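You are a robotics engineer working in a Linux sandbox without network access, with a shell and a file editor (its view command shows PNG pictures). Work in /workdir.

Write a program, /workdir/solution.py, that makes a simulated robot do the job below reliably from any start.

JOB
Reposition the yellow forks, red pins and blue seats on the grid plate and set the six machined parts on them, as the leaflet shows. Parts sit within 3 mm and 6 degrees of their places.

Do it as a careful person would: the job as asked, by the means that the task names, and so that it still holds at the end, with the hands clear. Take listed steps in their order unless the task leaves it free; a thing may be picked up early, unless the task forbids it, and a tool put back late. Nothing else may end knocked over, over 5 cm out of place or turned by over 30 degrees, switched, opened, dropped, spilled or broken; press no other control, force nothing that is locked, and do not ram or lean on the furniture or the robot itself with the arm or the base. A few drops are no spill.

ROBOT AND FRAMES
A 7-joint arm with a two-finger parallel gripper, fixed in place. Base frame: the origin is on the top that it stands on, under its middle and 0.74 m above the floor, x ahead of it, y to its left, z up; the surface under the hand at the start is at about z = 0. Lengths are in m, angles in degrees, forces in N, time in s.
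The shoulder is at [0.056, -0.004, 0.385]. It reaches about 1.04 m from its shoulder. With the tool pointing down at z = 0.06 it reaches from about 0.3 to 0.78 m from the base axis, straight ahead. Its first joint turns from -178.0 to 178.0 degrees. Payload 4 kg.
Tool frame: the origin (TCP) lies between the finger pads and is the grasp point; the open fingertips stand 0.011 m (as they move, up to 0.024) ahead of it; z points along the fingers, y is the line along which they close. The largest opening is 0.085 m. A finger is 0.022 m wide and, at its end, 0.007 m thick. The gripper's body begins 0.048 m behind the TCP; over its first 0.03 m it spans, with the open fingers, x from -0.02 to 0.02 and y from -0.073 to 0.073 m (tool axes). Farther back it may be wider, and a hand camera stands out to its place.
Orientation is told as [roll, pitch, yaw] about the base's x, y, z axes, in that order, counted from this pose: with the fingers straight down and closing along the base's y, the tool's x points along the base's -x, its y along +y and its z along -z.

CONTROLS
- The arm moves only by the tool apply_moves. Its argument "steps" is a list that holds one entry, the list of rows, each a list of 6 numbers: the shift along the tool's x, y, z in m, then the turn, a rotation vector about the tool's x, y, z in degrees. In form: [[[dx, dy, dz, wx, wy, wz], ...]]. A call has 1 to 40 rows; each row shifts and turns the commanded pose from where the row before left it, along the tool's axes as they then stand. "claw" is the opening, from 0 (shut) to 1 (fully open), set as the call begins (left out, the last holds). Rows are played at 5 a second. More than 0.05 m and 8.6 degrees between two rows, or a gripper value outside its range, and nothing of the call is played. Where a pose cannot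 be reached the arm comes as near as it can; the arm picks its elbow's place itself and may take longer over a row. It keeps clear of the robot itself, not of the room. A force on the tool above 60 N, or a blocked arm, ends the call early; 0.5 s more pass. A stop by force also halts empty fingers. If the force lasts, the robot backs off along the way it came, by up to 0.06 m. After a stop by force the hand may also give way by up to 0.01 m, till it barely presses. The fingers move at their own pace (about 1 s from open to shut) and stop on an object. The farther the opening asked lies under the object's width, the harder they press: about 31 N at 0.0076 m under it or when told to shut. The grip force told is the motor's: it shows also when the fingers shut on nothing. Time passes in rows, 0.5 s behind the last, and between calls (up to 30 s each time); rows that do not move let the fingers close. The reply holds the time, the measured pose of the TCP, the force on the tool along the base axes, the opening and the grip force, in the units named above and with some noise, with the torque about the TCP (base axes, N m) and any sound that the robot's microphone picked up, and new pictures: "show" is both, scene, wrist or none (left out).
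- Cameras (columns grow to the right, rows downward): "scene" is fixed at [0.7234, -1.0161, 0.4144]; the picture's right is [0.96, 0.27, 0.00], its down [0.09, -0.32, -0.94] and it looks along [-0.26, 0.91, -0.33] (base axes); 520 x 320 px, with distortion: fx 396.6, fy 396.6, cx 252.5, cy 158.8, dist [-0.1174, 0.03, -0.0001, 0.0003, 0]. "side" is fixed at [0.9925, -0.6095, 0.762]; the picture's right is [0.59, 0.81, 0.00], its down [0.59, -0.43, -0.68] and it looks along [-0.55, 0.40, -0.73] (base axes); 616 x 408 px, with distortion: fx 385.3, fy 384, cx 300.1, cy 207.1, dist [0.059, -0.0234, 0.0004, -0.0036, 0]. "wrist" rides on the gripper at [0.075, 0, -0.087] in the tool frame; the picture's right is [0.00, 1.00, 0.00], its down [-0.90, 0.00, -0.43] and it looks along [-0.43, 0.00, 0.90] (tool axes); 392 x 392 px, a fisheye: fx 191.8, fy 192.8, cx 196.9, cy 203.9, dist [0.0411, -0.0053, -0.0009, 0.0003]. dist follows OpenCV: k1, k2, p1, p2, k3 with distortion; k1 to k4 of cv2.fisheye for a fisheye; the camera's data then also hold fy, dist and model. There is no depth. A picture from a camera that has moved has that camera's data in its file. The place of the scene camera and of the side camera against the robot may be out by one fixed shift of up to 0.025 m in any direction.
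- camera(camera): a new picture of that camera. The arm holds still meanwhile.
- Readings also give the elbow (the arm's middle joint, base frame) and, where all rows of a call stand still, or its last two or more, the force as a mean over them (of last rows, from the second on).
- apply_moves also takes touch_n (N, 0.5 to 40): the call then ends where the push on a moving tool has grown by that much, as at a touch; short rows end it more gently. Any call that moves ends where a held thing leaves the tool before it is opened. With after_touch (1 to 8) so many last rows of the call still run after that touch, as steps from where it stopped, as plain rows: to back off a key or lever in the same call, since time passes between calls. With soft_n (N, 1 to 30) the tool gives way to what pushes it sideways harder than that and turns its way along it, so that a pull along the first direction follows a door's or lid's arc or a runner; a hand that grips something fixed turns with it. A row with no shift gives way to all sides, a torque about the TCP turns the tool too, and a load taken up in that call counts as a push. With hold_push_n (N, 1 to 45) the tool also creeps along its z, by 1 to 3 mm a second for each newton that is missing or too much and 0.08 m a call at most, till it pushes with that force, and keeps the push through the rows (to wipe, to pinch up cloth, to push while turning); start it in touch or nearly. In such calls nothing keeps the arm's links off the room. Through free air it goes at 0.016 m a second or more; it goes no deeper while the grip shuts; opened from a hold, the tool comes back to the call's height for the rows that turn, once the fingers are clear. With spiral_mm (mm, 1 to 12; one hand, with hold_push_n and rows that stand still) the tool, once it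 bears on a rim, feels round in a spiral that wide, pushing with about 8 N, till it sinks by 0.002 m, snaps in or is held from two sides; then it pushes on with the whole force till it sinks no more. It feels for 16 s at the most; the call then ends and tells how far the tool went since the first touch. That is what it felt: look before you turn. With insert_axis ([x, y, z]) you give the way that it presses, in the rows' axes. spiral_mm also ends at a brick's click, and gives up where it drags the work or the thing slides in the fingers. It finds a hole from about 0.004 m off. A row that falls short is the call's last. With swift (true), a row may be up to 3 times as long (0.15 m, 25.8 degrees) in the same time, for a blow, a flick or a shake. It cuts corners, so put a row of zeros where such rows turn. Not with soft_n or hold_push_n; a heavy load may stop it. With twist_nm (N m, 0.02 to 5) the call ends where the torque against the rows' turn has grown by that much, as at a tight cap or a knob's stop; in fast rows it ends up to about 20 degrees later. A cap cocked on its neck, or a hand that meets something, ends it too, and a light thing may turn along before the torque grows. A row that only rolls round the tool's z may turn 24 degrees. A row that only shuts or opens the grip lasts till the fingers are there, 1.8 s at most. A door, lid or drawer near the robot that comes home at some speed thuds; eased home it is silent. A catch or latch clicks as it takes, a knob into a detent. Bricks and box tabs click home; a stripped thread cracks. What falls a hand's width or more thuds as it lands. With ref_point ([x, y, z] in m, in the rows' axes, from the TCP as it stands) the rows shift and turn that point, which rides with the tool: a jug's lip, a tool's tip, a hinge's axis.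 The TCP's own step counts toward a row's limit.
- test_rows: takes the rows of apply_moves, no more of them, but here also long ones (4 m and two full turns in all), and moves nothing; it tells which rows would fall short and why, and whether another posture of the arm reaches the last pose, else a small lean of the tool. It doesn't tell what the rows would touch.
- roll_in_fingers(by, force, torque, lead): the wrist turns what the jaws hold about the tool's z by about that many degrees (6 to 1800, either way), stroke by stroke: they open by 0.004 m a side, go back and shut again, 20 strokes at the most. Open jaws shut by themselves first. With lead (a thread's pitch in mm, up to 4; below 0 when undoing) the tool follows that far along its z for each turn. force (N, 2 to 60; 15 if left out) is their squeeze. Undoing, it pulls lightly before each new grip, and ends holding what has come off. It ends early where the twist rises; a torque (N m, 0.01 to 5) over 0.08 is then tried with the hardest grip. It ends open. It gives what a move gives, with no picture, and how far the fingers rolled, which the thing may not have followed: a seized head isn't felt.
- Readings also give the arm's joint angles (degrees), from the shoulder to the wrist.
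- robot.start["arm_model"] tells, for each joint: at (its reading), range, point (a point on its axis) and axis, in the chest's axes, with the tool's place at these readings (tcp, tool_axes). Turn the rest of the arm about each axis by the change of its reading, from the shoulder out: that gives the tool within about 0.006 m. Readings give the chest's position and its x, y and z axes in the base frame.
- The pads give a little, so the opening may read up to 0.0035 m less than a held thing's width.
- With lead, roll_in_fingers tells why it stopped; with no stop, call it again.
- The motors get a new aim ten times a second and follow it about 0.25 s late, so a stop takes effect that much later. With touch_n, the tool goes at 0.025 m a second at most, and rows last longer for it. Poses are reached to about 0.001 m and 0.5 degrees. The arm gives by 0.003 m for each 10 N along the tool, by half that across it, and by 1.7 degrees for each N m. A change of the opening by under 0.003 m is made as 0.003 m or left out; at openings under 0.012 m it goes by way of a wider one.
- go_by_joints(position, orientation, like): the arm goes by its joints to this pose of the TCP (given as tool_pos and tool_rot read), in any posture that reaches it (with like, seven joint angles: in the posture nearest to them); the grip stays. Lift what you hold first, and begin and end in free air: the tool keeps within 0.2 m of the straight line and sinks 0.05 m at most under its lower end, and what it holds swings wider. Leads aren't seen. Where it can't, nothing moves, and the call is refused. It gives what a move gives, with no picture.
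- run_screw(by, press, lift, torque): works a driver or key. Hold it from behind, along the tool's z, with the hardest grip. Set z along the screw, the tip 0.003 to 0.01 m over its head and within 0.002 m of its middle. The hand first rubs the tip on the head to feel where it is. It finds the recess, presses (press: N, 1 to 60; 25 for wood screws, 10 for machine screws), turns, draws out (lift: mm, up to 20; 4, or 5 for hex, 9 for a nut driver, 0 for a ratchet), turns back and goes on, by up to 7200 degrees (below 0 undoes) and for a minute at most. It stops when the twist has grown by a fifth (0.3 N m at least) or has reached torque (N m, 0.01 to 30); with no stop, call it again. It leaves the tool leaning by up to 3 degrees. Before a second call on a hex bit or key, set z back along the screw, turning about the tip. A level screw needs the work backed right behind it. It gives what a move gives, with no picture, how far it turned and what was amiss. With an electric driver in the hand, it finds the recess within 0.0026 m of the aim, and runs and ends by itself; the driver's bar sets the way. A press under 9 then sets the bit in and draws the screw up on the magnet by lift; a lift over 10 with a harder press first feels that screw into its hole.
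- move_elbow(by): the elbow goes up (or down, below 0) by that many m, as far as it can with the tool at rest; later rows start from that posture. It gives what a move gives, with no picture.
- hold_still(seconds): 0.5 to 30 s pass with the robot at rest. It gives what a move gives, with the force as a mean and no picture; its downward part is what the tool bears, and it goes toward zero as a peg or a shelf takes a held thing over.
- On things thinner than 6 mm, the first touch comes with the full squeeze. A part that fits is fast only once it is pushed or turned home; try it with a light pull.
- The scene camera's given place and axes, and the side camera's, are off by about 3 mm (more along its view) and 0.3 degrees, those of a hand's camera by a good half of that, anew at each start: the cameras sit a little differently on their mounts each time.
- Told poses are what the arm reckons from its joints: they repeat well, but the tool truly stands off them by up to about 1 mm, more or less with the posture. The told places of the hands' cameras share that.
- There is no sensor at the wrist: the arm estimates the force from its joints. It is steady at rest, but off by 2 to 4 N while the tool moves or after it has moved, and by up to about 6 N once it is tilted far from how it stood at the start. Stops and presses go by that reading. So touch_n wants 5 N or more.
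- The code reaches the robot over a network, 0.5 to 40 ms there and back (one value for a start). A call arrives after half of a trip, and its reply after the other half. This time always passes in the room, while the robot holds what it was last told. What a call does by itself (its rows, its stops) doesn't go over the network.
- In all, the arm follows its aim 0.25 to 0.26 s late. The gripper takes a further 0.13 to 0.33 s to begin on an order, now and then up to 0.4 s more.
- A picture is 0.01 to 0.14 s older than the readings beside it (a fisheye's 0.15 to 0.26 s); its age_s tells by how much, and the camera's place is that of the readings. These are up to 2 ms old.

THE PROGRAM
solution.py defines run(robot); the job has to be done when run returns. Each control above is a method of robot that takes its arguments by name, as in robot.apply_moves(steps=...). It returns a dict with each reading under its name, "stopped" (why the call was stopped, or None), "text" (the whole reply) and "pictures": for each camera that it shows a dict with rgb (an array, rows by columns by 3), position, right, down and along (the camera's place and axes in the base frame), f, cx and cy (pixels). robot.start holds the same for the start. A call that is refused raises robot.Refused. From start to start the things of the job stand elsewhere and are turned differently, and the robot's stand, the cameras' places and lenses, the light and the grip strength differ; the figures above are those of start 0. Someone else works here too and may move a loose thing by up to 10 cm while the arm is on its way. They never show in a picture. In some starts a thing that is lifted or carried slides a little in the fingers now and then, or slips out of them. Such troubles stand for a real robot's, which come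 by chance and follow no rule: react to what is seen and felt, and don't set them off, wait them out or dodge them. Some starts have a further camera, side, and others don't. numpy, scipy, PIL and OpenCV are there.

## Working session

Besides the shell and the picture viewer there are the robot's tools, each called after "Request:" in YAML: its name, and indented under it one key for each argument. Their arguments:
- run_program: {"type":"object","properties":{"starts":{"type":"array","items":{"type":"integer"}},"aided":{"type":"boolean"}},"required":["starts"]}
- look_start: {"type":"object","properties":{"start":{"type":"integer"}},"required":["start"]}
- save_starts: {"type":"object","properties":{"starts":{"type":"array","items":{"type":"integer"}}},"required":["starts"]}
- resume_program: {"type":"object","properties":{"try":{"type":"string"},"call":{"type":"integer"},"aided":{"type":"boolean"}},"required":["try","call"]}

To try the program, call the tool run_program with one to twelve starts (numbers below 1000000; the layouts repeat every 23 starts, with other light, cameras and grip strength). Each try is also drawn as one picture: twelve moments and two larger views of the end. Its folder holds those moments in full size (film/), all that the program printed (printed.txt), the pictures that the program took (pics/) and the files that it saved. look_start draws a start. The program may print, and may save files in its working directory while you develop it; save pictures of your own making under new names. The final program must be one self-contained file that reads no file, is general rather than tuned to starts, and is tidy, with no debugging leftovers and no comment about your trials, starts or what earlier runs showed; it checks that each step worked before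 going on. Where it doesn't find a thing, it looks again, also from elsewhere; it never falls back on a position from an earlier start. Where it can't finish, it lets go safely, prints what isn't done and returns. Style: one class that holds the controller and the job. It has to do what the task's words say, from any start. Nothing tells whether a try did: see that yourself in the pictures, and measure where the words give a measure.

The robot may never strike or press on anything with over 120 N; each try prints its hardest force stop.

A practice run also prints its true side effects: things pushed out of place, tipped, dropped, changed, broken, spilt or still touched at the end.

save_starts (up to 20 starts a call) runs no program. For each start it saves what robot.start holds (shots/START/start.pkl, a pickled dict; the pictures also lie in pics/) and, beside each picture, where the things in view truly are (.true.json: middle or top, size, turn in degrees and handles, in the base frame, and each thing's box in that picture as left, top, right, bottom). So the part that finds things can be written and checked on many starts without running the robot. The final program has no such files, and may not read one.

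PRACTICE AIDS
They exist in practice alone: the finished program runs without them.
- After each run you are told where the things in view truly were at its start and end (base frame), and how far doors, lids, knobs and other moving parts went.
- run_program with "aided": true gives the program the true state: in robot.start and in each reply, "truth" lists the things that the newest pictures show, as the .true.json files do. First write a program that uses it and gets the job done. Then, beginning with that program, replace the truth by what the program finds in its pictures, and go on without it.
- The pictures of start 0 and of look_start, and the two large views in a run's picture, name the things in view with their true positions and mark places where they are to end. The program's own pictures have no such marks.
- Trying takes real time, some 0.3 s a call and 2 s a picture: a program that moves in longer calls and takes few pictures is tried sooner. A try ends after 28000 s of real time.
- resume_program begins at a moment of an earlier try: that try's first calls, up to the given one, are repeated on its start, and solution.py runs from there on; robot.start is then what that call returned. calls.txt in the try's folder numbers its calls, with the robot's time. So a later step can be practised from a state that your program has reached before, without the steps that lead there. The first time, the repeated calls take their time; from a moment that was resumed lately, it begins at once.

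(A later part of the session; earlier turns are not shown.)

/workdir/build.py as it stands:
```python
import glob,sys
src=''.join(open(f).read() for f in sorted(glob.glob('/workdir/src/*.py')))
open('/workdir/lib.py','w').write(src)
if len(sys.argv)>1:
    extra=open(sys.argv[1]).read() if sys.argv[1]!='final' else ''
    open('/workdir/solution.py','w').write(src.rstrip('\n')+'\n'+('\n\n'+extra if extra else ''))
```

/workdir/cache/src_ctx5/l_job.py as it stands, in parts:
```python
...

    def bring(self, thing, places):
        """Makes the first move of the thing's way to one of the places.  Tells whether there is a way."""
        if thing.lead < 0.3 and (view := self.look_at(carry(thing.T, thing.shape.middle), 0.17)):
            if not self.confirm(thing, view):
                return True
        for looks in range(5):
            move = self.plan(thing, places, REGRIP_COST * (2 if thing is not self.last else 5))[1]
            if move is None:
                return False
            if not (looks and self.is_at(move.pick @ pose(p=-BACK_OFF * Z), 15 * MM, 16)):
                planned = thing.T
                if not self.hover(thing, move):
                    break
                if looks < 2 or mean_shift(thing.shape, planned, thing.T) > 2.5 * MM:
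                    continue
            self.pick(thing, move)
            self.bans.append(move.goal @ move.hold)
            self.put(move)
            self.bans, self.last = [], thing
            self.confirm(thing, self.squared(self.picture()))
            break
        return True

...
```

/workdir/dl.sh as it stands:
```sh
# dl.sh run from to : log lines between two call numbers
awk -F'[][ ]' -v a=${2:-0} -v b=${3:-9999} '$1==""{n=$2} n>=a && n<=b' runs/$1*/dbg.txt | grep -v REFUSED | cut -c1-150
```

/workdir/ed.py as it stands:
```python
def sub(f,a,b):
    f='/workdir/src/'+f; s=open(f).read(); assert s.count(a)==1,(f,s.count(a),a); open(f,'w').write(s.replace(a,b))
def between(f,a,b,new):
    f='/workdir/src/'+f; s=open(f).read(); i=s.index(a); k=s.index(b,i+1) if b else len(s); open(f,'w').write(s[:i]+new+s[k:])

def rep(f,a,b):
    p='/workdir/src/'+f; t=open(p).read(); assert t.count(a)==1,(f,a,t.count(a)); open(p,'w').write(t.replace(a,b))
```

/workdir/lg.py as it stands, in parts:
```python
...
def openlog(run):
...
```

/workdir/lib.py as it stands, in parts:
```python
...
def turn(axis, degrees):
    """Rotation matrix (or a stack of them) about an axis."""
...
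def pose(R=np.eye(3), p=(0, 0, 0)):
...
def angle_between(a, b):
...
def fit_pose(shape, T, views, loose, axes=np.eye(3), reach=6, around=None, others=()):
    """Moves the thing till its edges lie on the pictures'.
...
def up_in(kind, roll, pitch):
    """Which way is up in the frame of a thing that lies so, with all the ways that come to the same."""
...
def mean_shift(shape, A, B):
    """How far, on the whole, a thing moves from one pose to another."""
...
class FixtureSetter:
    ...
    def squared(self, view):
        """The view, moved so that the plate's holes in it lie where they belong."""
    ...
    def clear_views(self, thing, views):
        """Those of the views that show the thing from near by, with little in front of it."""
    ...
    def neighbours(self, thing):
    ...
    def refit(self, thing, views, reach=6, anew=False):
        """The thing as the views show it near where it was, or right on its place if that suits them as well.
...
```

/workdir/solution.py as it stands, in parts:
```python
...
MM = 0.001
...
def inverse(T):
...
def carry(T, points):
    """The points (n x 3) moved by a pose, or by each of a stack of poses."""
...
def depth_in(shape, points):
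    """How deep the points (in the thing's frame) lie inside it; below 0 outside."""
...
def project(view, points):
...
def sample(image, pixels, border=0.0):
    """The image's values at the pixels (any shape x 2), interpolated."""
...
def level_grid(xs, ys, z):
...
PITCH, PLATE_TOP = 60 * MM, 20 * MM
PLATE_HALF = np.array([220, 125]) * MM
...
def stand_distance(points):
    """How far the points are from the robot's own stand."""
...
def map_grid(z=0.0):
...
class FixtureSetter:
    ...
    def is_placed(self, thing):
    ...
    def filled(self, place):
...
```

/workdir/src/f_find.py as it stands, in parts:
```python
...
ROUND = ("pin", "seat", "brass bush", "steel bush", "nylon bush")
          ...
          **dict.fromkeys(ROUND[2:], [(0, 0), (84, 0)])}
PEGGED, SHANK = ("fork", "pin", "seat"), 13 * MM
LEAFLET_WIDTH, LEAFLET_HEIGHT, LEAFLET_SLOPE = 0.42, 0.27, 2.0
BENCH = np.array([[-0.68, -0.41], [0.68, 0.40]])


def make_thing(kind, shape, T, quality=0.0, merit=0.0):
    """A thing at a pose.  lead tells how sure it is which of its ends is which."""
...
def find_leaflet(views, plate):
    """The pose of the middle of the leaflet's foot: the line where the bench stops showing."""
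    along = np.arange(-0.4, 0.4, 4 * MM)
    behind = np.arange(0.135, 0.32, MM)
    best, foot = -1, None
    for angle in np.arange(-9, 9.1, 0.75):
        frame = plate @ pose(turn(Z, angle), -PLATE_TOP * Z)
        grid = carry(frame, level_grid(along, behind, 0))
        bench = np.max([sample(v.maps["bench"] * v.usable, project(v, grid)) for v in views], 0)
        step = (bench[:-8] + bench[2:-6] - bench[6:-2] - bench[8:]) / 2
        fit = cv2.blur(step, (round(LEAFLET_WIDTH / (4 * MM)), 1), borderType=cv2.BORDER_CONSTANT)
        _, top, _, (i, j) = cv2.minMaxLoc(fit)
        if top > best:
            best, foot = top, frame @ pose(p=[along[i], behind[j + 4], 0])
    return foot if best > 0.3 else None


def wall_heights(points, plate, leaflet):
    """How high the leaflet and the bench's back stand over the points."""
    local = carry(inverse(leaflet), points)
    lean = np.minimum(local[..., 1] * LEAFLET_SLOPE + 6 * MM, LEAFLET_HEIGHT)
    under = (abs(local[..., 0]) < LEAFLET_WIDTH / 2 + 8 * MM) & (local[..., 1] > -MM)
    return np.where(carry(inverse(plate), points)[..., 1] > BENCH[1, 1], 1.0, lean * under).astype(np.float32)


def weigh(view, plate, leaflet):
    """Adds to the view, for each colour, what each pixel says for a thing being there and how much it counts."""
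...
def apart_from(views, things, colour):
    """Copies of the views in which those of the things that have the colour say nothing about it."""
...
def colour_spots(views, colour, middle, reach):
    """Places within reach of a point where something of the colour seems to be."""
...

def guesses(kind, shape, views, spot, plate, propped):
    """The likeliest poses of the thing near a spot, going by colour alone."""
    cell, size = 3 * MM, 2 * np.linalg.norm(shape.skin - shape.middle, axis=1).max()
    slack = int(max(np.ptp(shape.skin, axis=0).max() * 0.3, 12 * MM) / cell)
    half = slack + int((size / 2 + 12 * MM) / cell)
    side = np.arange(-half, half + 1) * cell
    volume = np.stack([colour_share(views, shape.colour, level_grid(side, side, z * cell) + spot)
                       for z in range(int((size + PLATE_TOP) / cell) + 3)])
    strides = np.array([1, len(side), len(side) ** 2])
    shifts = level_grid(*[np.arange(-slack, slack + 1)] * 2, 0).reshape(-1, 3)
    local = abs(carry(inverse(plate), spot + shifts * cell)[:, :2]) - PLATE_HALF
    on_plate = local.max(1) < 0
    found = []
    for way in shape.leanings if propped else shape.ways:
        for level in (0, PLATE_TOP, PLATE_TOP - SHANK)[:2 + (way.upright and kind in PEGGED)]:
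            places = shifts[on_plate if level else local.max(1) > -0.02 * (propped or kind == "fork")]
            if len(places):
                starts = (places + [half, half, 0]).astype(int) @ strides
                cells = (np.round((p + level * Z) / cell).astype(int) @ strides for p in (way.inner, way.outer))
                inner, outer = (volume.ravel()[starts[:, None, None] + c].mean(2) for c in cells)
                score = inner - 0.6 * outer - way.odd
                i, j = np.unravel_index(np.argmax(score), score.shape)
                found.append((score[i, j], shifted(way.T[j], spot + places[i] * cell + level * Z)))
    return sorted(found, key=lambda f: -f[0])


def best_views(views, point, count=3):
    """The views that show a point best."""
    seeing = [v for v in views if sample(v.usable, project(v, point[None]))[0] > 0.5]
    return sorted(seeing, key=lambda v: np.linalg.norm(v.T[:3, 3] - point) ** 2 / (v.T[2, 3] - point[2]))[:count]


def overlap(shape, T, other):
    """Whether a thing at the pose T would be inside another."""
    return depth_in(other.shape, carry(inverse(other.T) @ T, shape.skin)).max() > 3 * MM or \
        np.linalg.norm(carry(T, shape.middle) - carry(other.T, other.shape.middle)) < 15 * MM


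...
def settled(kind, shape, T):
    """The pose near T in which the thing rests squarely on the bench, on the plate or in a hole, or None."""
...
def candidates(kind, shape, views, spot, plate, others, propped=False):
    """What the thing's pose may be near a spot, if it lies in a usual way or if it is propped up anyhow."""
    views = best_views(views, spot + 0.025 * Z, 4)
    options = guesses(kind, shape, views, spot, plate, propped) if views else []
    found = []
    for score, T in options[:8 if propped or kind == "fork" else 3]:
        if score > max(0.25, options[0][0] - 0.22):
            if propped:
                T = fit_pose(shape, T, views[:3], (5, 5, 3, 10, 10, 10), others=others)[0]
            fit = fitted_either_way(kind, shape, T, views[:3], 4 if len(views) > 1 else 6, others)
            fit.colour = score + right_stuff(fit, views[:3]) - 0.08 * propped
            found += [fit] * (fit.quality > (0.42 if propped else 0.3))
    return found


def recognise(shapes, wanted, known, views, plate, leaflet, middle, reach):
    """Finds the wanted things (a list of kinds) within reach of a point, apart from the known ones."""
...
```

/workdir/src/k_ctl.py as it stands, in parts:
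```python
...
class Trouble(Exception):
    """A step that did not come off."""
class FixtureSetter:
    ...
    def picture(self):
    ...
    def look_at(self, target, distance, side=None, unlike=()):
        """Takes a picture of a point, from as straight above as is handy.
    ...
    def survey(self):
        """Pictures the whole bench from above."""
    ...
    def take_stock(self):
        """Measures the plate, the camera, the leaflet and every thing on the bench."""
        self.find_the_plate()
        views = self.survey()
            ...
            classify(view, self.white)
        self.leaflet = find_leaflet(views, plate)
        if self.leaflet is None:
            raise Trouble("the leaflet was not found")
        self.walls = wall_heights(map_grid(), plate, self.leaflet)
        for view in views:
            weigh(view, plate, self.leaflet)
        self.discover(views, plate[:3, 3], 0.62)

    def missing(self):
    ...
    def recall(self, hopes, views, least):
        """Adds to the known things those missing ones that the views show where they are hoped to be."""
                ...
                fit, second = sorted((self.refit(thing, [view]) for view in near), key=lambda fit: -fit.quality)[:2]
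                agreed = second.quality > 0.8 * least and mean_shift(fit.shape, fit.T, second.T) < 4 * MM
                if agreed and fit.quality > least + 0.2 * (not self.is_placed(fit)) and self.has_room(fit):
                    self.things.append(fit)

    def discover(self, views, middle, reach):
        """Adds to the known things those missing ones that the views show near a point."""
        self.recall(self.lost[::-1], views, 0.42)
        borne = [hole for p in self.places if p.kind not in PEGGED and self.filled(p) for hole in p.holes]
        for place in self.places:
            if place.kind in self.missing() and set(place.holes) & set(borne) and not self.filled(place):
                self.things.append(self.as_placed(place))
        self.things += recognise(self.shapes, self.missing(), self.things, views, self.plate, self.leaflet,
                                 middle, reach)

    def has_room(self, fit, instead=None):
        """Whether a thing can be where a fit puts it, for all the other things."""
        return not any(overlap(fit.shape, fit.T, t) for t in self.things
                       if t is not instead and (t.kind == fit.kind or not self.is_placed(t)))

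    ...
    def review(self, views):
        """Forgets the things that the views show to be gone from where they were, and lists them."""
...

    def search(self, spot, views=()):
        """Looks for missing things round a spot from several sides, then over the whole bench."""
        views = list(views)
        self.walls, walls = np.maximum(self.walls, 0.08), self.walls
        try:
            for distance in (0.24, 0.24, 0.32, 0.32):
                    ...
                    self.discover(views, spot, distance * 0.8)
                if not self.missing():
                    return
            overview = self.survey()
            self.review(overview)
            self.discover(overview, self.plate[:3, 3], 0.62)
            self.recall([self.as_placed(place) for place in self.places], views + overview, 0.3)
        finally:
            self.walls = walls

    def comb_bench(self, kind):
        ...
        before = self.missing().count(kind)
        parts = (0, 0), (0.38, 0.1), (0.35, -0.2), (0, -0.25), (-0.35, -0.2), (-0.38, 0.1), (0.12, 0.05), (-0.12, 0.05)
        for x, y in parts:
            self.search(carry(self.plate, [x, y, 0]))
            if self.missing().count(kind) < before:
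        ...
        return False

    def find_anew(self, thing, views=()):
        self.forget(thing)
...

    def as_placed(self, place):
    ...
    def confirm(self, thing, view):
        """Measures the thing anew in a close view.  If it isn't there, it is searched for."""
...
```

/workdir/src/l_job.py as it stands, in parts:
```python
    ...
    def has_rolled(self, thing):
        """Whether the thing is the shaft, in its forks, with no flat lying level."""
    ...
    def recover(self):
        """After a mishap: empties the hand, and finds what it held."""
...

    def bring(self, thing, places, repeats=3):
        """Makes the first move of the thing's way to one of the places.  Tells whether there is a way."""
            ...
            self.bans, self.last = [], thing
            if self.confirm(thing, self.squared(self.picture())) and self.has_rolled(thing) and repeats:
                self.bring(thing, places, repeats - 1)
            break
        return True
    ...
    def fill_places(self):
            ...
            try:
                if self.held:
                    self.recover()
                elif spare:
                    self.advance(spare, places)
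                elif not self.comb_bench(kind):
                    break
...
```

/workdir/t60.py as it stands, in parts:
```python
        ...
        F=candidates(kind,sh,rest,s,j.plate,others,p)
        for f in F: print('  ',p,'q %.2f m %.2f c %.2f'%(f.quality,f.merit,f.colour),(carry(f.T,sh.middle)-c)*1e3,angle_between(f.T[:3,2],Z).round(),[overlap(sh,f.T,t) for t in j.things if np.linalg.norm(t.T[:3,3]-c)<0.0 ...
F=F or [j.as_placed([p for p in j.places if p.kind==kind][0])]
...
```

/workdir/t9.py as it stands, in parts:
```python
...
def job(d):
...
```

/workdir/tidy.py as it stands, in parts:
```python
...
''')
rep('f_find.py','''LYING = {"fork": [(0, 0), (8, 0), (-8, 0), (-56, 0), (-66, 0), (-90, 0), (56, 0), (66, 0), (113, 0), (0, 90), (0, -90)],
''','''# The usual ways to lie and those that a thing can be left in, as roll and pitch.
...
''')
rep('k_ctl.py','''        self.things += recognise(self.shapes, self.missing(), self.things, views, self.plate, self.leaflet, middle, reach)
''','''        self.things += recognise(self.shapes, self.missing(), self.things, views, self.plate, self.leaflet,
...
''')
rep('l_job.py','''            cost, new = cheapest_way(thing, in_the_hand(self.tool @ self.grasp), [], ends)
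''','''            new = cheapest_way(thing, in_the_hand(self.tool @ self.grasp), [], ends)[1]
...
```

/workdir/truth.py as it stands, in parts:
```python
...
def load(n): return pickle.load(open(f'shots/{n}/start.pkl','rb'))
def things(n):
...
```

```bash
cd /workdir && export OMP_NUM_THREADS=1 OPENBLAS_NUM_THREADS=1 && mkdir -p cache/src_ctx8 && cp src/*.py cache/src_ctx8/ && cp solution.py cache/solution_ctx8.py && grep -n "overlap(" src/*.py t*.py | cut -c1-150; cat t3.py t42.py; python3 - <<'E'
from ed import rep
rep('f_find.py','''def overlap(shape, T, other):
    """Whether a thing at the pose T would be inside another."""
    return depth_in(other.shape, carry(inverse(other.T) @ T, shape.skin)).max() > 3 * MM or \\
        np.linalg.norm(carry(T, shape.middle) - carry(other.T, other.shape.middle)) < 15 * MM
''','''def overlap(thing, other):
    """Whether one thing would be inside another that it doesn't fit into."""
    depth = depth_in(other.shape, carry(inverse(other.T) @ thing.T, thing.shape.skin)).max()
    return depth > 3 * MM and {thing.kind, other.kind} not in MATES or \\
        np.linalg.norm(carry(thing.T, thing.shape.middle) - carry(other.T, other.shape.middle)) < 15 * MM


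def touching(thing, other):
    a, b = (carry(t.T, t.shape.skin) for t in (thing, other))
    return np.linalg.norm(a[:, None] - b, axis=-1).min() < 8 * MM


def can_rest(thing, others, plate, leaflet):
    """Whether the thing is not under the leaflet, and either lies squarely or has something to lean on."""
    skin = carry(thing.T, thing.shape.skin)
    under = wall_heights(skin, plate, leaflet) > skin[:, 2]
    over = np.all(abs(carry(inverse(plate), skin)[:, :2]) < PLATE_HALF + 5 * MM, 1)
    leans = under.any() or over.any() and (thing.kind in PEGGED or not over.all()) \\
        or stand_distance(skin).min() < 8 * MM or any(touching(thing, other) for other in others)
    return under.mean() < 0.3 and (leans or settled(thing.kind, thing.shape, thing.T) is not None)
''')
rep('f_find.py','''PEGGED, SHANK = ("fork", "pin", "seat"), 13 * MM
''','''PEGGED, SHANK = ("fork", "pin", "seat"), 13 * MM
MATES = [{"pin", "pillow block"}, {"pin", "tie bar"}] + [{"seat", bush} for bush in ROUND[2:]]
''')
rep('f_find.py','''    found = []
    for kinds in (("pin", "seat", "fork"), ("shaft",), ("brass bush",), ("tie bar", "pillow block"), ROUND[3:]):
        options = []
        for kind in sorted(set(kinds) & set(wanted)):
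            rest = apart_from(views, known + found, shapes[kind].colour) if len(wanted) < 5 else views
            for spot in colour_spots(rest, shapes[kind].colour, middle, reach):
                taken = any(np.hypot(*(carry(t.T, t.shape.inner) - spot)[:, :2].T).min() < 12 * MM
                            for t in known + found)
                if not taken and wall_heights(spot, plate, leaflet) < 0.02:
                    others = [(t.shape, t.T) for t in known if np.linalg.norm(t.T[:3, 3] - spot) < 0.1]
                    for propped in (False, True)[:1 + (len(wanted) < 5)]:
                        options += candidates(kind, shapes[kind], rest, spot, plate, others, propped)
        for option in sorted(options, key=lambda o: -o.merit - o.colour):
            needed = sum(t.kind == option.kind for t in found) < wanted.count(option.kind)
            if needed and option.merit + option.colour > 0.8 \\
                    and not any(overlap(option.shape, option.T, t) for t in known + found):
                found.append(option)
    return found
''','''    found, few = [], len(wanted) < 5
    for kinds in (("pin", "seat", "fork"), ("shaft",), ("brass bush",), ("tie bar", "pillow block"), ROUND[3:]):
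        options = []
        for kind in sorted(set(kinds) & set(wanted)):
            colour = shapes[kind].colour
            rest = apart_from(views, known + found, colour) if few else views
            for spot in colour_spots(rest, colour, middle, reach):
                taken = any(np.hypot(*(carry(t.T, t.shape.inner) - spot)[:, :2].T).min() < 12 * MM
                            for t in known + found if not few or t.shape.colour == colour)
                if not taken and wall_heights(spot, plate, leaflet) < 0.02:
                    others = [(t.shape, t.T) for t in known if np.linalg.norm(t.T[:3, 3] - spot) < 0.1]
                    for propped in (False, True)[:1 + few]:
                        options += candidates(kind, shapes[kind], rest, spot, plate, others, propped)
        for option in sorted(options, key=lambda o: -o.merit - o.colour):
            needed = sum(t.kind == option.kind for t in found) < wanted.count(option.kind)
            if needed and option.merit + option.colour > 0.8 and not any(overlap(option, t) for t in known + found) \\
                    and (not few or can_rest(option, known + found, plate, leaflet)):
                found.append(option)
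    return found
''')
rep('f_find.py','''def guesses(kind, shape, views, spot, plate, propped):
    """The likeliest poses of the thing near a spot, going by colour alone."""
''','''def guesses(kind, shape, views, spot, plate, propped, perched):
    """The likeliest poses of the thing near a spot, going by colour alone.  If perched, it may lie on other things."""
''')
rep('f_find.py','''for z in range(int((size + PLATE_TOP) / cell) + 3)])''','''for z in range(int((size + PLATE_TOP + PERCH * perched) / cell) + 3)])''')
rep('f_find.py','''        for level in (0, PLATE_TOP, PLATE_TOP - SHANK)[:2 + (way.upright and kind in PEGGED)]:
''','''        sunk = way.upright and kind in PEGGED
        for level in [0, PLATE_TOP] + [PLATE_TOP - SHANK] * sunk + [PLATE_TOP + PERCH] * perched:
''')
rep('f_find.py','''PEGGED, SHANK = ("fork", "pin", "seat"), 13 * MM''','''PEGGED, SHANK, PERCH = ("fork", "pin", "seat"), 13 * MM, 16 * MM''')
rep('f_find.py','''    options = guesses(kind, shape, views, spot, plate, propped) if views else []
''','''    perched = propped and any(np.hypot(*(T[:3, 3] - spot)[:2]) < 0.05 for _, T in others)
    options = guesses(kind, shape, views, spot, plate, propped, perched) if views else []
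''')
rep('f_find.py','''    for angle in np.arange(-9, 9.1, 0.75):''','''    for angle in np.arange(-21, 21.1, 0.75):''')
rep('f_find.py','''def wall_heights(points, plate, leaflet):''','''def has_shifted(leaflet, views):
    """Whether the views show the bench where the leaflet's foot should hide it."""
    strip = carry(leaflet, level_grid(np.linspace(-0.45, 0.45, 40) * LEAFLET_WIDTH, np.array([12 * MM]), 0))
    return np.max([sample(v.maps["bench"] * v.usable, project(v, strip)) for v in views], 0).mean() > 0.2


def wall_heights(points, plate, leaflet):''')
rep('k_ctl.py','''        self.leaflet = find_leaflet(views, plate)
        if self.leaflet is None:
            raise Trouble("the leaflet was not found")
        self.walls = wall_heights(map_grid(), plate, self.leaflet)
        for view in views:
            weigh(view, plate, self.leaflet)
        self.discover(views, plate[:3, 3], 0.62)
''','''        self.measure_leaflet(views)
        self.walls = wall_heights(map_grid(), plate, self.leaflet)
        self.discover(views, plate[:3, 3], 0.62)

    def measure_leaflet(self, views):
        leaflet = find_leaflet(views, self.plate)
        if leaflet is None:
            raise Trouble("the leaflet was not found")
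        self.leaflet = leaflet
        for view in views:
            weigh(view, self.plate, leaflet)
''')
rep('k_ctl.py','''        """Adds to the known things those missing ones that the views show near a point."""
        self.recall(self.lost[::-1], views, 0.42)
        borne = [hole for p in self.places if p.kind not in PEGGED and self.filled(p) for hole in p.holes]
        for place in self.places:
            if place.kind in self.missing() and set(place.holes) & set(borne) and not self.filled(place):
                self.things.append(self.as_placed(place))
        self.things += recognise(self.shapes, self.missing(), self.things, views, self.plate, self.leaflet,
                                 middle, reach)
''','''        """Adds to the known things those missing ones that the views show near a point, and what these cover."""
        parts = {t.kind for t in self.lost} - set(PEGGED)
        self.recall(self.lost[::-1] + [self.as_placed(p) for p in self.places if p.kind in parts], views, 0.42)
        self.things += recognise(self.shapes, self.missing(), self.things, views, self.plate, self.leaflet,
                                 middle, reach)
        for thing in self.lost:
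            if thing.kind in PEGGED and thing.kind in self.missing() and self.is_placed(thing) \\
                    and self.has_room(thing) and any(touching(thing, t) for t in self.things if t.kind not in PEGGED):
                self.things.append(thing)
''')
rep('k_ctl.py','''any(overlap(fit.shape, fit.T, t) for t in self.things''','''any(overlap(fit, t) for t in self.things''')
rep('k_ctl.py','''        self.walls, walls = np.maximum(self.walls, 0.08), self.walls
''','''        self.walls = np.maximum(self.walls, 0.08)
''')
rep('k_ctl.py','''                if not self.missing():
                    return
            overview = self.survey()
            self.review(overview)
            self.discover(overview, self.plate[:3, 3], 0.62)
            self.recall([self.as_placed(place) for place in self.places], views + overview, 0.3)
        finally:
            self.walls = walls
''','''                if not self.missing() and not has_shifted(self.leaflet, views):
                    return
            overview = self.survey()
            if has_shifted(self.leaflet, overview):
                self.measure_leaflet(overview)
            self.review(overview)
            self.discover(overview, self.plate[:3, 3], 0.78)
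            self.recall([self.as_placed(place) for place in self.places], views + overview, 0.3)
        finally:
            self.walls = wall_heights(map_grid(), self.plate, self.leaflet)
''')
rep('k_ctl.py','''        parts = (0, 0), (0.38, 0.1), (0.35, -0.2), (0, -0.25), (-0.35, -0.2), (-0.38, 0.1), (0.12, 0.05), (-0.12, 0.05)
        for x, y in parts:
''','''        for x, y in [(0, 0), (0.38, 0.1), (0.35, -0.2), (0, -0.25), (-0.35, -0.2), (-0.38, 0.1), (-0.55, 0.27),
                     (-0.58, -0.15), (0.58, -0.15), (0.55, 0.27), (0.12, 0.05), (-0.12, 0.05)]:
''')
E
python3 build.py final
```

```text
src/f_find.py:185:def overlap(shape, T, other):
src/f_find.py:308:                    and not any(overlap(option.shape, option.T, t) for t in known + found):
src/k_ctl.py:286:        return not any(overlap(fit.shape, fit.T, t) for t in self.things
t21.py:7:print([(x.kind,j.is_placed(x)) for x in j.things if overlap(f.shape,f.T,x)])
t60.py:18:        for f in F: print('  ',p,'q %.2f m %.2f c %.2f'%(f.quality,f.merit,f.colour),(carry(f.T,sh.middle)-c)*1e3,angle_between(f.T[:3,2],Z)
from sv import *
import time,sys
for n in map(int,sys.argv[1:]):
    pl,vs,lf=prep(n); t0=time.time()
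    F=recognise(SH,[k for k,c in COUNTS.items() for _ in range(c)],[],vs,pl,lf,pl[:3,3],0.6)
    pickle.dump((pl,lf,[(f.kind,f.T) for f in F]),open(f'cache/f{n}.pkl','wb'))
    out='%d: %d found %.1fs minq %.2f minmerit %.2f'%(n,len(F),time.time()-t0,min(f.quality for f in F),min(f.merit for f in F))
    for t in tr(n):
        near=[f for f in F if f.kind==t['kind'] and np.linalg.norm(carry(f.T,f.shape.middle)-t['centre'])<0.03]
        if not near: out+='\n   MISS %s'%t; continue
        f=near[0]; e=(carry(f.T,f.shape.middle)-t['centre'])*1e3; tl=angle_between(f.T[:3,2],Z)
        if np.linalg.norm(e)>3 or abs(tl-t['tilt'])>6: out+='\n   bad %s %s tilt %d/%d err %s q %.2f m %.2f'%(f.kind,t['centre'],tl,t['tilt'],e.round(),f.quality,f.merit)
    print(out)
# replay the searches: t42.py part parts [kinds]
from t16 import *
import sys
rows=pickle.load(open('cache/searches.pkl','rb')); tot=[0,0,0]
for i,r in list(enumerate(rows))[int(sys.argv[1])::int(sys.argv[2])]:
    if len(sys.argv)>3 and not any(k.split()[0] in sys.argv[3:] for k in r['want']): continue
    j=job(r); views=[j.squared(vw(r,e)) for e in r['es']]; known=[make_thing(k,SH[k],T) for k,T in r['known']]
    tt=[t for t in r['truth'] if len(best_views(views,np.array(t['centre'])))>1 and np.hypot(*(views[-1].T[:2,3]-t['centre'][:2]))<0.3]
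    if not tt: continue
    c=np.array(tt[0]['centre'])*[1,1,0]; F=recognise(SH,r['want'],known,views,j.plate,j.leaflet,c,0.19); s=''; bad=False
    for t in tt:
        f=[f for f in F if f.kind==t['kind']]; e=min([np.linalg.norm(carry(x.T,x.shape.middle)-t['centre']) for x in f],default=None)
        on='P' if np.all(abs(carry(inverse(j.plate),t['centre'])[:2])<PLATE_HALF) else 'b'
        s+=' %s %s tilt %d: %s'%(t['kind'],on,t['tilt'],'MISSED' if e is None else '%.1f'%(e*1e3)); k=1 if e is None else 2 if e>0.005 else 0; tot[k]+=1; bad|=k>0
    if bad: print(i,r['run'],r['n'],len(views),s,flush=True)
print('ok/missed/wrong',tot)
```

```bash
cd /workdir && export OMP_NUM_THREADS=1 OPENBLAS_NUM_THREADS=1 && python3 - <<'E'
from ed import rep
rep('k_ctl.py','''        leaflet = find_leaflet(views, self.plate)
        if leaflet is None:
            raise Trouble("the leaflet was not found")
        self.leaflet = leaflet
        for view in views:
            weigh(view, self.plate, leaflet)
''','''        leaflet = find_leaflet(views, self.plate)
        self.leaflet = self.leaflet if leaflet is None else leaflet
        if self.leaflet is None:
            raise Trouble("the leaflet was not found")
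        for view in views:
            weigh(view, self.plate, self.leaflet)
''')
rep('f_find.py','''    return np.max([sample(v.maps["bench"] * v.usable, project(v, strip)) for v in views], 0).mean() > 0.2''','''    return np.max([sample(v.maps["bench"] * v.usable, project(v, strip)) for v in views], 0, initial=0).mean() > 0.2''')
E
python3 build.py final
cat > t61.py <<'E'
# t61.py part parts runs... : replays whole searches (the first after each loss) on the logged pictures
from t16 import *
import sys,re,time
np.set_printoptions(precision=0,suppress=True)
part,parts=map(int,sys.argv[1:3]); tot=collections.Counter()
for g in sorted(sum([glob.glob('runs/'+r+'*/log.pkl') for r in sys.argv[3:]],[]))[part::parts]:
    d=pickle.load(open(g,'rb')); L=open(g[:-7]+'dbg.txt').read().split('\n'); pics=[e for e in d['log'] if e['tag']=='pic']
    for i,l in enumerate(L):
        m=re.match(r'\[(\d+) t\d+\] SEARCH (.*)',l)
        if not m or not any('RECOVER' in x for x in L[max(0,i-2):i]): continue
        a=int(m[1]); end=next((x for x in L[i+1:] if 'searched' in x),None)
        if end is None: continue
        b=int(re.match(r'\[(\d+)',end)[1]); es=[e for e in pics if a<e['n']<=b]; prev=[e for e in pics if e['n']<=a][-1]
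        if not es: continue
        j=job(d); j.walls=wall_heights(map_grid(),j.plate,j.leaflet); j.things=[make_thing(k,SH[k],T) for k,T in es[0]['things']]
        fg=L[i-1]; kind=fg.split('forget ')[1].split(' [')[0]; at=np.array([float(x) for x in fg.split('[')[-1].rstrip(']').split()])*1e-3
        old=min([T for k,T in prev['things'] if k==kind],key=lambda T:np.linalg.norm(T[:3,3]-at)); j.lost=[make_thing(kind,SH[kind],old)]
        before=list(j.things); q=[vw(d,e) for e in es]; used=[0]
        def look(*a,**k):
            used[0]+=1; return q.pop(0) if q else None
        j.look_at=look; n=[x for x in d['joints'] if x[0]<=a and x[1]=='hold_still'][-1]; t0=time.time(); lf=j.leaflet
        j.search(np.array(n[4]))
        truth=[t for e in es for t in e['truth'] or [] if 'centre' in t]; s=''; state='ok'
        for t in j.things:
            if not any(t is x for x in before):
                e=min([np.linalg.norm(carry(t.T,t.shape.middle)-x['centre'])*1e3 for x in truth if NAME.get(x['name'],x['name'])==t.kind],default=999)
                s+=' %s q%.2f err %.0f;'%(t.kind,t.quality,e)
                if e>6: state='WRONG'
        if j.missing() and state=='ok': state='missing'
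        was=end.split('missing ')[1]; tot[state,was=='[]']+=1
        if state!='ok' or was!='[]' or used[0]>len(es) or lf is not j.leaflet: print(g[5:-8],a,state,'pics %d/%d'%(used[0],len(es)),s,j.missing(),'was',was,'LEAFLET'*(lf is not j.leaflet),'%.0fs'%(time.time()-t0),flush=True)
print(tot)
E
(python3 t61.py 0 2 032 > o1 2>&1 &) ; python3 t61.py 1 2 032 > o2 2>&1; sleep 20; cat o1 o2
```

```text
032_start127 166 missing pics 11/11  ['pin'] was ['pin']  4s
032_start131 443 missing pics 11/11  ['shaft'] was ['shaft']  44s
032_start128 319 WRONG pics 2/2  seat q0.33 err 8; [] was []  3s
032_start130 247 ok pics 2/11  pillow block q0.71 err 1; [] was ['pin', 'pin']  2s
032_start130 383 ok pics 2/11  nylon bush q0.86 err 0; [] was ['nylon bush']  5s
032_start132 89 WRONG pics 2/2  fork q0.71 err 2; seat q0.48 err 11; [] was []  5s
032_start132 411 missing pics 11/11  ['seat'] was ['seat']  5s
032_start132 469 missing pics 11/11  seat q0.78 err 1; ['seat'] was ['seat']  5s
032_start134 77 ok pics 11/11  fork q0.63 err 2; [] was ['fork'] LEAFLET 20s
032_start136 472 ok pics 2/11  pillow block q0.74 err 1; [] was ['pin', 'pin']  2s
032_start138 301 missing pics 11/11  ['seat'] was ['seat']  5s
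Counter({('ok', True): 21, ('ok', False): 4, ('missing', False): 3, ('WRONG', True): 2})
```

```bash
cd /workdir && export OMP_NUM_THREADS=1 OPENBLAS_NUM_THREADS=1 && sleep 60; cat o1; sh dl.sh 032_start131 430 560 | head -30; sh dl.sh 032_start128 312 345 | head -20;  sh dl.sh 032_start132 80 100 | head
```

```text
032_start127 166 missing pics 11/11  ['pin'] was ['pin']  4s
032_start131 443 missing pics 11/11  ['shaft'] was ['shaft']  44s
032_start137 184 missing pics 11/11  ['pin'] was ['pin']  5s
Counter({('ok', True): 29, ('missing', False): 3})
[431 t861] confirm shaft q 0.84 moved 1.1 0.6 err [0.7 0.4 0. ] tilt 0/0  
[431 t861] PICK shaft [823.7  51.4  12. ] tilt 31 w 24 open 34 -> ['A3', 'C4'] tilt 31
[440 t875] DROPPED shaft [626.4  68.  132. ]
*** Trying again: the shaft slipped.
[440 t879] RECOVER shaft 0.0
[441 t880] forget shaft [823.7  51.4  12. ]
[443 t883] SEARCH ['shaft']
[482 t961] searched; missing ['shaft']
[482 t961] SEARCH ['shaft']
[488 t973] searched; missing []
[492 t987] confirm shaft q 0.10 moved 2.6 0.3 err [-20.8 -91.1 -41.7] tilt 22/23  
[492 t987] forget shaft [600.2 -36.9  24.3]
[492 t987] SEARCH ['shaft']
[532 t1074] searched; missing ['shaft']
[532 t1074] SEARCH ['shaft']
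[316 t619] DROPPED seat [513.8 146.9 148.3]
*** Trying again: the seat slipped.
[316 t624] RECOVER seat 0.0
[317 t625] forget seat [569.9 194.2   6.7]
[319 t628] SEARCH ['seat']
[325 t636] searched; missing []
[327 t652] confirm seat q 0.39 moved 11.4 119.3 err [7.5 0.1 5.5] tilt 0/26  
[327 t652] forget seat [434.4 258.5  38.9]
[327 t652] SEARCH ['seat']
[331 t660] searched; missing []
[335 t676] confirm seat q 0.65 moved 1.0 0.5 err [-0.9  0.1 -0.5] tilt 0/0  
[335 t676] PICK seat [704.1  99.1  -0.3] tilt 8 w 38 open 47 -> ['E4'] tilt 8
[343 t696] grasp w 37.2 [-0.6  0.8  0. ] [-0.   0.2 -0. ] err [ 0.9 -0.3  0.1] tilt 0/1
[345 t700] push True 4.1s [ 0.2 -0.1 -0.1] F [-1.7  1.3 10.2]
[83 t212] DROPPED fork [436.8 345.   84.1]
*** Trying again: the fork slipped.
[83 t216] RECOVER fork 0.0681
[86 t219] STOP apply_moves stopped in row 4: the held thing left the tool; the commanded pose is now the measured one
*** Trying again: the fork slipped.
[86 t221] RECOVER fork 0.0
[87 t223] forget fork [623.1  23.3  22. ]
[89 t226] SEARCH ['fork']
[95 t239] forget seat [333.7 427.1  18.9]
[95 t239] searched; missing []
```

```bash
cd /workdir && export OMP_NUM_THREADS=1 OPENBLAS_NUM_THREADS=1 && sh dl.sh 032_start131 560 900 | head -24; sed -i 's/overlap(sh,f.T,t)/overlap(f,t)/' t60.py; rm -f v/a.png; python3 t60.py 032_start131 443 456 'shaft'
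```

```text
[574 t1153] searched; missing []
[578 t1163] confirm brass bush q 0.73 moved 0.7 0.2 err [-0.3 -0.1 -0.7] tilt 0/0  
[578 t1163] PICK brass bush [420.7 363.9  -0. ] tilt 7 w 34 open 44 -> ['E4'] tilt 8
[587 t1181] DROPPED brass bush [440.7  23.6 107.9]
*** Trying again: the brass bush slipped.
[587 t1185] RECOVER brass bush 0.0
[588 t1186] forget brass bush [420.7 363.9  -0. ]
[590 t1189] SEARCH ['brass bush']
[596 t1197] searched; missing []
[598 t1205] confirm brass bush q 0.05 moved 1.9 3.7 err [173.6 -29.6 -36.2] tilt 84/0  lead 0.02
[598 t1205] forget brass bush [599.7   5.9  13.8]
[598 t1205] SEARCH ['brass bush']
[640 t1284] searched; missing []
[644 t1296] confirm steel bush q 0.68 moved 0.9 0.6 err [ 0.7  0.1 -0.7] tilt 0/0  
[644 t1296] PICK steel bush [231.7 190.1  -0. ] tilt 15 w 34 open 44 -> ['F3'] tilt 15
[652 t1307] grasp w 33.6 [-0.9  0.7  0.4] [ 0.  -0.6 -0. ] err [ 0.1 -0.2 -0.1] tilt 1/0
[654 t1311] push True 3.9s [-0.2  0.1 -0.9] F [-1.  -1.5  4. ]
[658 t1316] confirm steel bush q 0.59 moved 1.1 0.3 err [-0.2 -0.7  0. ] tilt 0/0 PLACED 
[660 t1320] confirm nylon bush q 0.88 moved 0.8 1.5 err [ 0.5  0.5 -0.7] tilt 0/0  
[660 t1320] PICK nylon bush [420.5 275.5   0. ] tilt 15 w 34 open 44 -> ['G4'] tilt 15
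[668 t1332] grasp w 33.6 [-1.9  0.4  0.2] [ 0.1 -0.5 -0. ] err [-1.5 -0.4  0.3] tilt 1/0
[670 t1336] push True 4.1s [-0.5  0.1 -1.3] F [-1.   0.3  5.1]
[674 t1340] confirm nylon bush q 0.79 moved 1.1 0.3 err [-0.2  0.3  0. ] tilt 0/0 PLACED 
[682 t1354] confirm steel bush q 0.53 moved 0.0 0.0 err [-0.2 -0.7  0. ] tilt 0/0 PLACED 
{'name': 'brass shaft', 'centre': [0.619, 0.056, 0.066], 'size': [0.12, 0.028, 0.024], 'yaw': -180.0, 'tilt': 23, 'foot_top_z': [0.049, 0.083]}
451 spots [np.float64(52.0), np.float64(59.0), np.float64(57.0), np.float64(7.0), np.float64(255.0), np.float64(191.0)]
453 spots [np.float64(52.0), np.float64(57.0), np.float64(57.0), np.float64(255.0), np.float64(190.0)]
   False q 0.31 m 0.31 c 0.73 [-58.067   0.157 -33.998] 0.0 []
```

```bash
cd /workdir && export OMP_NUM_THREADS=1 OPENBLAS_NUM_THREADS=1 && cat > t62.py <<'E'
# seated-shaft fits from several starting rolls
from t16 import *
import sys
np.set_printoptions(precision=2,suppress=True)
for run,a,b in (('032_start131',443,460),('031_start110',0,9999),('031_start112',0,9999)):
    d=openlog(run); j=job(d); place=[p for p in j.places if p.kind=='shaft'][0]; hope=j.as_placed(place); c=0
    for e in d['log']:
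        if e['tag']=='pic' and a<e['n']<=b:
            tt=[t for t in e['truth'] or [] if 'shaft' in t['name'] and np.linalg.norm(t['centre']-hope.T[:3,3])<0.004]
            if not tt: continue
            j.things=[make_thing(k,SH[k],T) for k,T in e['things'] if k!='shaft']; v=j.squared(vw(d,e))
            if not j.clear_views(hope,[v]): continue
            R=[fit_pose(hope.shape,hope.T@pose(turn(X,r)),[v],(1,1,0.02,15,0.02,1),j.plate[:3,:3],4,others=j.neighbours(hope)) for r in (0,20,-20)]
            print(run,e['n'],'true',tt[0]['tilt'],[(round(q,2),round(float(angle_between(up_in('shaft',0,0),T[2,:3]).min()))) for T,q in R]); c+=1
            if c>7: break
E
python3 t62.py
```

```text
032_start131 447 true 23 [(0.64, 23), (0.57, 28), (0.7, 18)]
032_start131 451 true 23 [(0.71, 23), (0.65, 15), (0.71, 24)]
032_start131 453 true 23 [(0.56, 23), (0.56, 23), (0.56, 24)]
032_start131 457 true 23 [(0.61, 2), (0.67, 23), (0.68, 23)]
031_start110 266 true 4 [(0.46, 3), (0.47, 3), (0.46, 3)]
031_start110 329 true 4 [(0.56, 5), (0.56, 6), (0.56, 5)]
031_start112 371 true 2 [(0.6, 2), (0.6, 2), (0.59, 2)]
031_start112 423 true 2 [(0.65, 7), (0.64, 6), (0.69, 1)]
```

```bash
cd /workdir && export OMP_NUM_THREADS=1 OPENBLAS_NUM_THREADS=1 && cat > t63.py <<'E'
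from t16 import *
np.set_printoptions(precision=4,suppress=True)
d=openlog('032_start131'); j=job(d); place=[p for p in j.places if p.kind=='shaft'][0]; hope=j.as_placed(place)
es=[e for e in d['log'] if e['tag']=='pic' and 443<e['n']<=457]
j.things=[make_thing(k,SH[k],T) for k,T in es[0]['things']]; views=[j.squared(vw(d,e)) for e in es]
print(j.missing(),hope.T[:3,3])
near=j.clear_views(hope,views); print(len(near))
for v in near:
    f=j.refit(hope,[v]); print(f.quality,f.T[:3,3],j.is_placed(f),j.has_room(f),angle_between(up_in('shaft',0,0),f.T[2,:3]).min(), mean_shift(f.shape,f.T,hope.T))
E
python3 t63.py
```

```text
['shaft'] [0.6198 0.0553 0.0658]
3
0.6357224674300218 [0.6192 0.0544 0.0658] True True 22.532620312981916 0.00420963784594764
0.7062006230402925 [0.619  0.056  0.0658] True True 23.35537287593578 0.004370444640532136
0.6053382827346522 [0.619  0.0566 0.0658] True True 1.732398640296751 0.0016497780172453345
```

```bash
cd /workdir && export OMP_NUM_THREADS=1 OPENBLAS_NUM_THREADS=1 && python3 - <<'E'
from ed import rep
rep('k_ctl.py','''                agreed = second.quality > 0.8 * least and mean_shift(fit.shape, fit.T, second.T) < 4 * MM
                if agreed and fit.quality > least + 0.2 * (not self.is_placed(fit)) and self.has_room(fit):
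''','''                placed = self.is_placed(fit)
                agreed = placed and self.is_placed(second) or mean_shift(fit.shape, fit.T, second.T) < 4 * MM
                if agreed and second.quality > 0.8 * least and fit.quality > least + 0.2 * (not placed) \\
                        and self.has_room(fit):
''')
rep('l_job.py','''    def bring(self, thing, places, repeats=3):''','''    def bring(self, thing, places):''')
rep('l_job.py','''            if self.confirm(thing, self.squared(self.picture())) and self.has_rolled(thing) and repeats:
                self.bring(thing, places, repeats - 1)
''','''            self.confirm(thing, self.squared(self.picture()))
''')
rep('l_job.py','''            try:
                if self.held:
                    self.recover()
                elif spare:
''','''            rolled = next(filter(self.has_rolled, self.things), None)
            try:
                if self.held:
                    self.recover()
                elif rolled and tries["rolled"] < 3:
                    tries["rolled"] += 1
                    self.bring(rolled, [place for place in self.places if place.kind == rolled.kind])
                elif spare:
''')
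E
python3 build.py final; python3 t61.py 0 1 032_start131; (python3 t61.py 0 2 025 > o1 2>&1 &) ; python3 t61.py 1 2 025 > o2 2>&1; sleep 45; cat o1 o2
```

```text
032_start131 443 ok pics 2/11  shaft q0.71 err 0; [] was ['shaft']  1s
Counter({('ok', True): 7, ('ok', False): 1})
025_start71 371 missing pics 11/11  ['pin'] was ['pin']  5s
Counter({('ok', True): 35, ('missing', False): 1})
025_start72 200 ok pics 4/11  fork q0.62 err 4; pin q0.53 err 1; [] was ['pin']  13s
025_start74 376 ok pics 2/11  tie bar q0.87 err 1; [] was ['pin', 'pin']  2s
Counter({('ok', True): 24, ('ok', False): 2})
```

```bash
cd /workdir && export OMP_NUM_THREADS=1 OPENBLAS_NUM_THREADS=1 && python3 - <<'E'
from ed import rep,between
between('k_ctl.py','    def search(self','    def find_anew','''    def search(self, spot, views=(), widely=True):
        """Looks for missing things round a spot from several sides, then, if widely, over the whole bench."""
        views = list(views)
        self.walls = np.maximum(self.walls, 0.08)
        try:
            for distance in (0.24, 0.24, 0.32, 0.32):
                view = self.look_at(spot * [1, 1, 0] + PLATE_TOP * Z, distance, unlike=views)
                views += [] if view is None else [self.squared(view)]
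                if len(views) > 1:
                    self.review(views)
                    self.discover(views, spot, distance * 0.8)
                if not self.missing():
                    break
            if self.missing() and widely or has_shifted(self.leaflet, views):
                overview = self.survey()
                if has_shifted(self.leaflet, overview):
                    self.measure_leaflet(overview)
                self.review(overview)
                self.discover(overview, self.plate[:3, 3], 0.78)
                self.recall([self.as_placed(place) for place in self.places], views + overview, 0.3)
        finally:
            self.walls = wall_heights(map_grid(), self.plate, self.leaflet)

    def comb_bench(self, kind):
        """Searches one part of the bench after another.  Tells whether a thing of the kind turned up."""
        before = self.missing().count(kind)
        for k, (x, y) in enumerate(BENCH_PARTS):
            self.search(carry(self.plate, [x, y, 0]), widely=k % 5 == 0)
            if self.missing().count(kind) < before:
                return True
        return False

''')
rep('f_find.py','''BENCH = np.array([[-0.68, -0.41], [0.68, 0.40]])
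''','''BENCH = np.array([[-0.68, -0.41], [0.68, 0.40]])
BENCH_PARTS = [(0, 0), (0.35, 0.15), (0.3, -0.2), (0, -0.25), (-0.3, -0.2), (-0.35, 0.15), (-0.56, 0.26), (-0.56, 0),
               (-0.56, -0.26), (0.56, -0.26), (0.56, 0), (0.56, 0.26), (0.12, 0.05), (-0.12, 0.05)]
''')
E
python3 build.py final; sed -n 1,60p fake.py; cat t19.py; python3 t3.py 0 1 2 3 4 5 6 7 8 9 10 11 > o1 2>&1 & cd /workdir; OMP_NUM_THREADS=1 OPENBLAS_NUM_THREADS=1 python3 t3.py 12 13 14 15 16 17 18 19 20 21 22 > o2 2>&1; wait; cat o1 o2 | cut -c1-130
```

```text
# kinematic stand-in for the robot: no physics, no new pictures
from lib import *
from truth import load
class Fake:
    class Refused(Exception): pass
    def __init__(s,n):
        s.start=load(n); s.r=dict(s.start); s.t=0; s.calls=[]
        s.T=pose(Rotation.from_euler('xyz',s.r['tool_rot'],degrees=True).as_matrix()@DOWN,s.r['tool_pos']); s.q=np.array(s.r['joint angles'])
        s.cam=inverse(s.T)@make_view(s.start['pictures']['wrist']).told
    def rep(s):
        s.r=dict(s.r); s.r.update({'tool_pos':s.T[:3,3].tolist(),'tool_rot':Rotation.from_matrix(s.T[:3,:3]@DOWN).as_euler('xyz',degrees=True).tolist(),'joint angles':s.q.tolist(),'time_s':s.t,'stopped':None}); return s.r
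    def apply_moves(s,steps,claw=None,**k):
        assert 1<=len(steps[0])<=40
        for r in steps[0]:
            assert np.linalg.norm(r[:3])<=0.05 and np.linalg.norm(r[3:])<=8.6
            s.T=s.T@small_pose(np.r_[r[:3],np.radians(r[3:])]); q=postures(s.T)[0][0]; s.q=q[np.argmin(abs(q-s.q).sum(1))]; s.t+=0.2
        if claw is not None: s.r['gripper_width']=claw*0.085
        s.t+=0.5; s.calls.append('r%d'%len(steps[0])); return s.rep()
    def hold_still(s,seconds): return s.rep()
    def go_by_joints(s,position,orientation,like):
        q=np.array(like); d=abs(q-s.q).max(); s.t+=1+d/22; s.q=q; s.T=forward(q)[0]; s.calls.append('J%d'%d); return s.rep()
    def camera(s,camera):
        p=dict(s.start['pictures']['wrist']); T=s.T@s.cam; p.update(position=T[:3,3],right=T[:3,0],down=T[:3,1],along=T[:3,2]); s.calls.append('|'); return {'pictures':{'wrist':p}}
if __name__=='__main__':
    import time
    for n in range(23):
        f=Fake(n); j=FixtureSetter(f); t=time.time()
        try: j.find_the_plate(); vs=j.survey()
        except Trouble as e: print(n,e); continue
        print(n,len(vs),round(f.t),'%.1f'%(time.time()-t),' '.join(f.calls))
# whole job on the kinematic stand-in: finds planner / route failures
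from t6 import *
import lib; lib.plate_as_seen=lambda v,p:p; lib.make_shapes=lambda:SH
class J(FixtureSetter):
    def picture(s): return None
    def squared(s,v): return v
    def confirm(s,t,v): return True
    def review(s,v): return []
    def measure_grasp(s,v,t): pass
    def search(s,*a): s.things+=s.lost; s.lost=[]; print('search',end=' ')
    def open_to(s,w): FixtureSetter.open_to(s,w or s.w)
    def pick(s,t,m): s.w=m.width; s.n+=1; FixtureSetter.pick(s,t,m)
    def put(s,m): t=s.held; FixtureSetter.put(s,m); t.T=m.goal
    def drag(s,t): print('DRAG',t.kind,end=' '); T,by=plan_drag(t,s.room([t]),s.plate); t.T=shifted(t.T,by*0.5)
def make(n):
    pl,lf,F=pickle.load(open(f'cache/f{n}.pkl','rb'))
    j=J(Fake(n)); j.set_plate(pl); j.leaflet=lf; j.walls=wall_heights(map_grid(),pl,lf); j.n=j.vias=0
    j.things=[Record(lead=1,kind=k,shape=SH[k],T=T) for k,T in F]; return j
if __name__=='__main__':
  for n in map(int,sys.argv[1:]):
    j=make(n); t0=time.time()
    try: j.fill_places()
    except (Trouble,SystemError) as e: print('STOP',e)
    print(n,'picks',j.n,'vias',j.vias,'sim %.0f cpu %.0f'%(j.robot.t,time.time()-t0),flush=True)
0: 15 found 16.5s minq 0.63 minmerit 0.62
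1: 15 found 11.4s minq 0.70 minmerit 0.73
2: 15 found 10.2s minq 0.58 minmerit 0.58
3: 15 found 8.8s minq 0.50 minmerit 0.48
4: 15 found 11.0s minq 0.60 minmerit 0.70
5: 15 found 10.7s minq 0.47 minmerit 0.56
6: 15 found 9.6s minq 0.49 minmerit 0.52
7: 15 found 9.8s minq 0.53 minmerit 0.59
8: 15 found 10.0s minq 0.72 minmerit 0.73
9: 15 found 11.2s minq 0.57 minmerit 0.63
   bad fork [0.98, 0.1, 0.018] tilt 90/90 err [-3. -0.  4.] q 0.57 m 0.63
10: 15 found 14.2s minq 0.60 minmerit 0.60
11: 15 found 13.5s minq 0.61 minmerit 0.64
12: 15 found 10.0s minq 0.53 minmerit 0.51
   bad seat [0.266, 0.047, 0.019] tilt 90/90 err [  2. -13.  -0.] q 0.59 m 0.74
13: 15 found 12.2s minq 0.68 minmerit 0.68
14: 15 found 14.5s minq 0.70 minmerit 0.70
15: 15 found 11.5s minq 0.67 minmerit 0.68
16: 15 found 10.6s minq 0.62 minmerit 0.69
17: 15 found 15.0s minq 0.60 minmerit 0.68
   bad pin [0.537, 0.472, 0.012] tilt 90/90 err [ 1. -5. -0.] q 0.60 m 0.74
18: 15 found 15.7s minq 0.59 minmerit 0.57
19: 15 found 8.8s minq 0.55 minmerit 0.60
20: 15 found 15.4s minq 0.57 minmerit 0.51
21: 15 found 14.9s minq 0.62 minmerit 0.70
22: 15 found 14.3s minq 0.55 minmerit 0.65
```

```bash
cd /workdir && python3 build.py x_drop.py
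```

```text
(no output)
```

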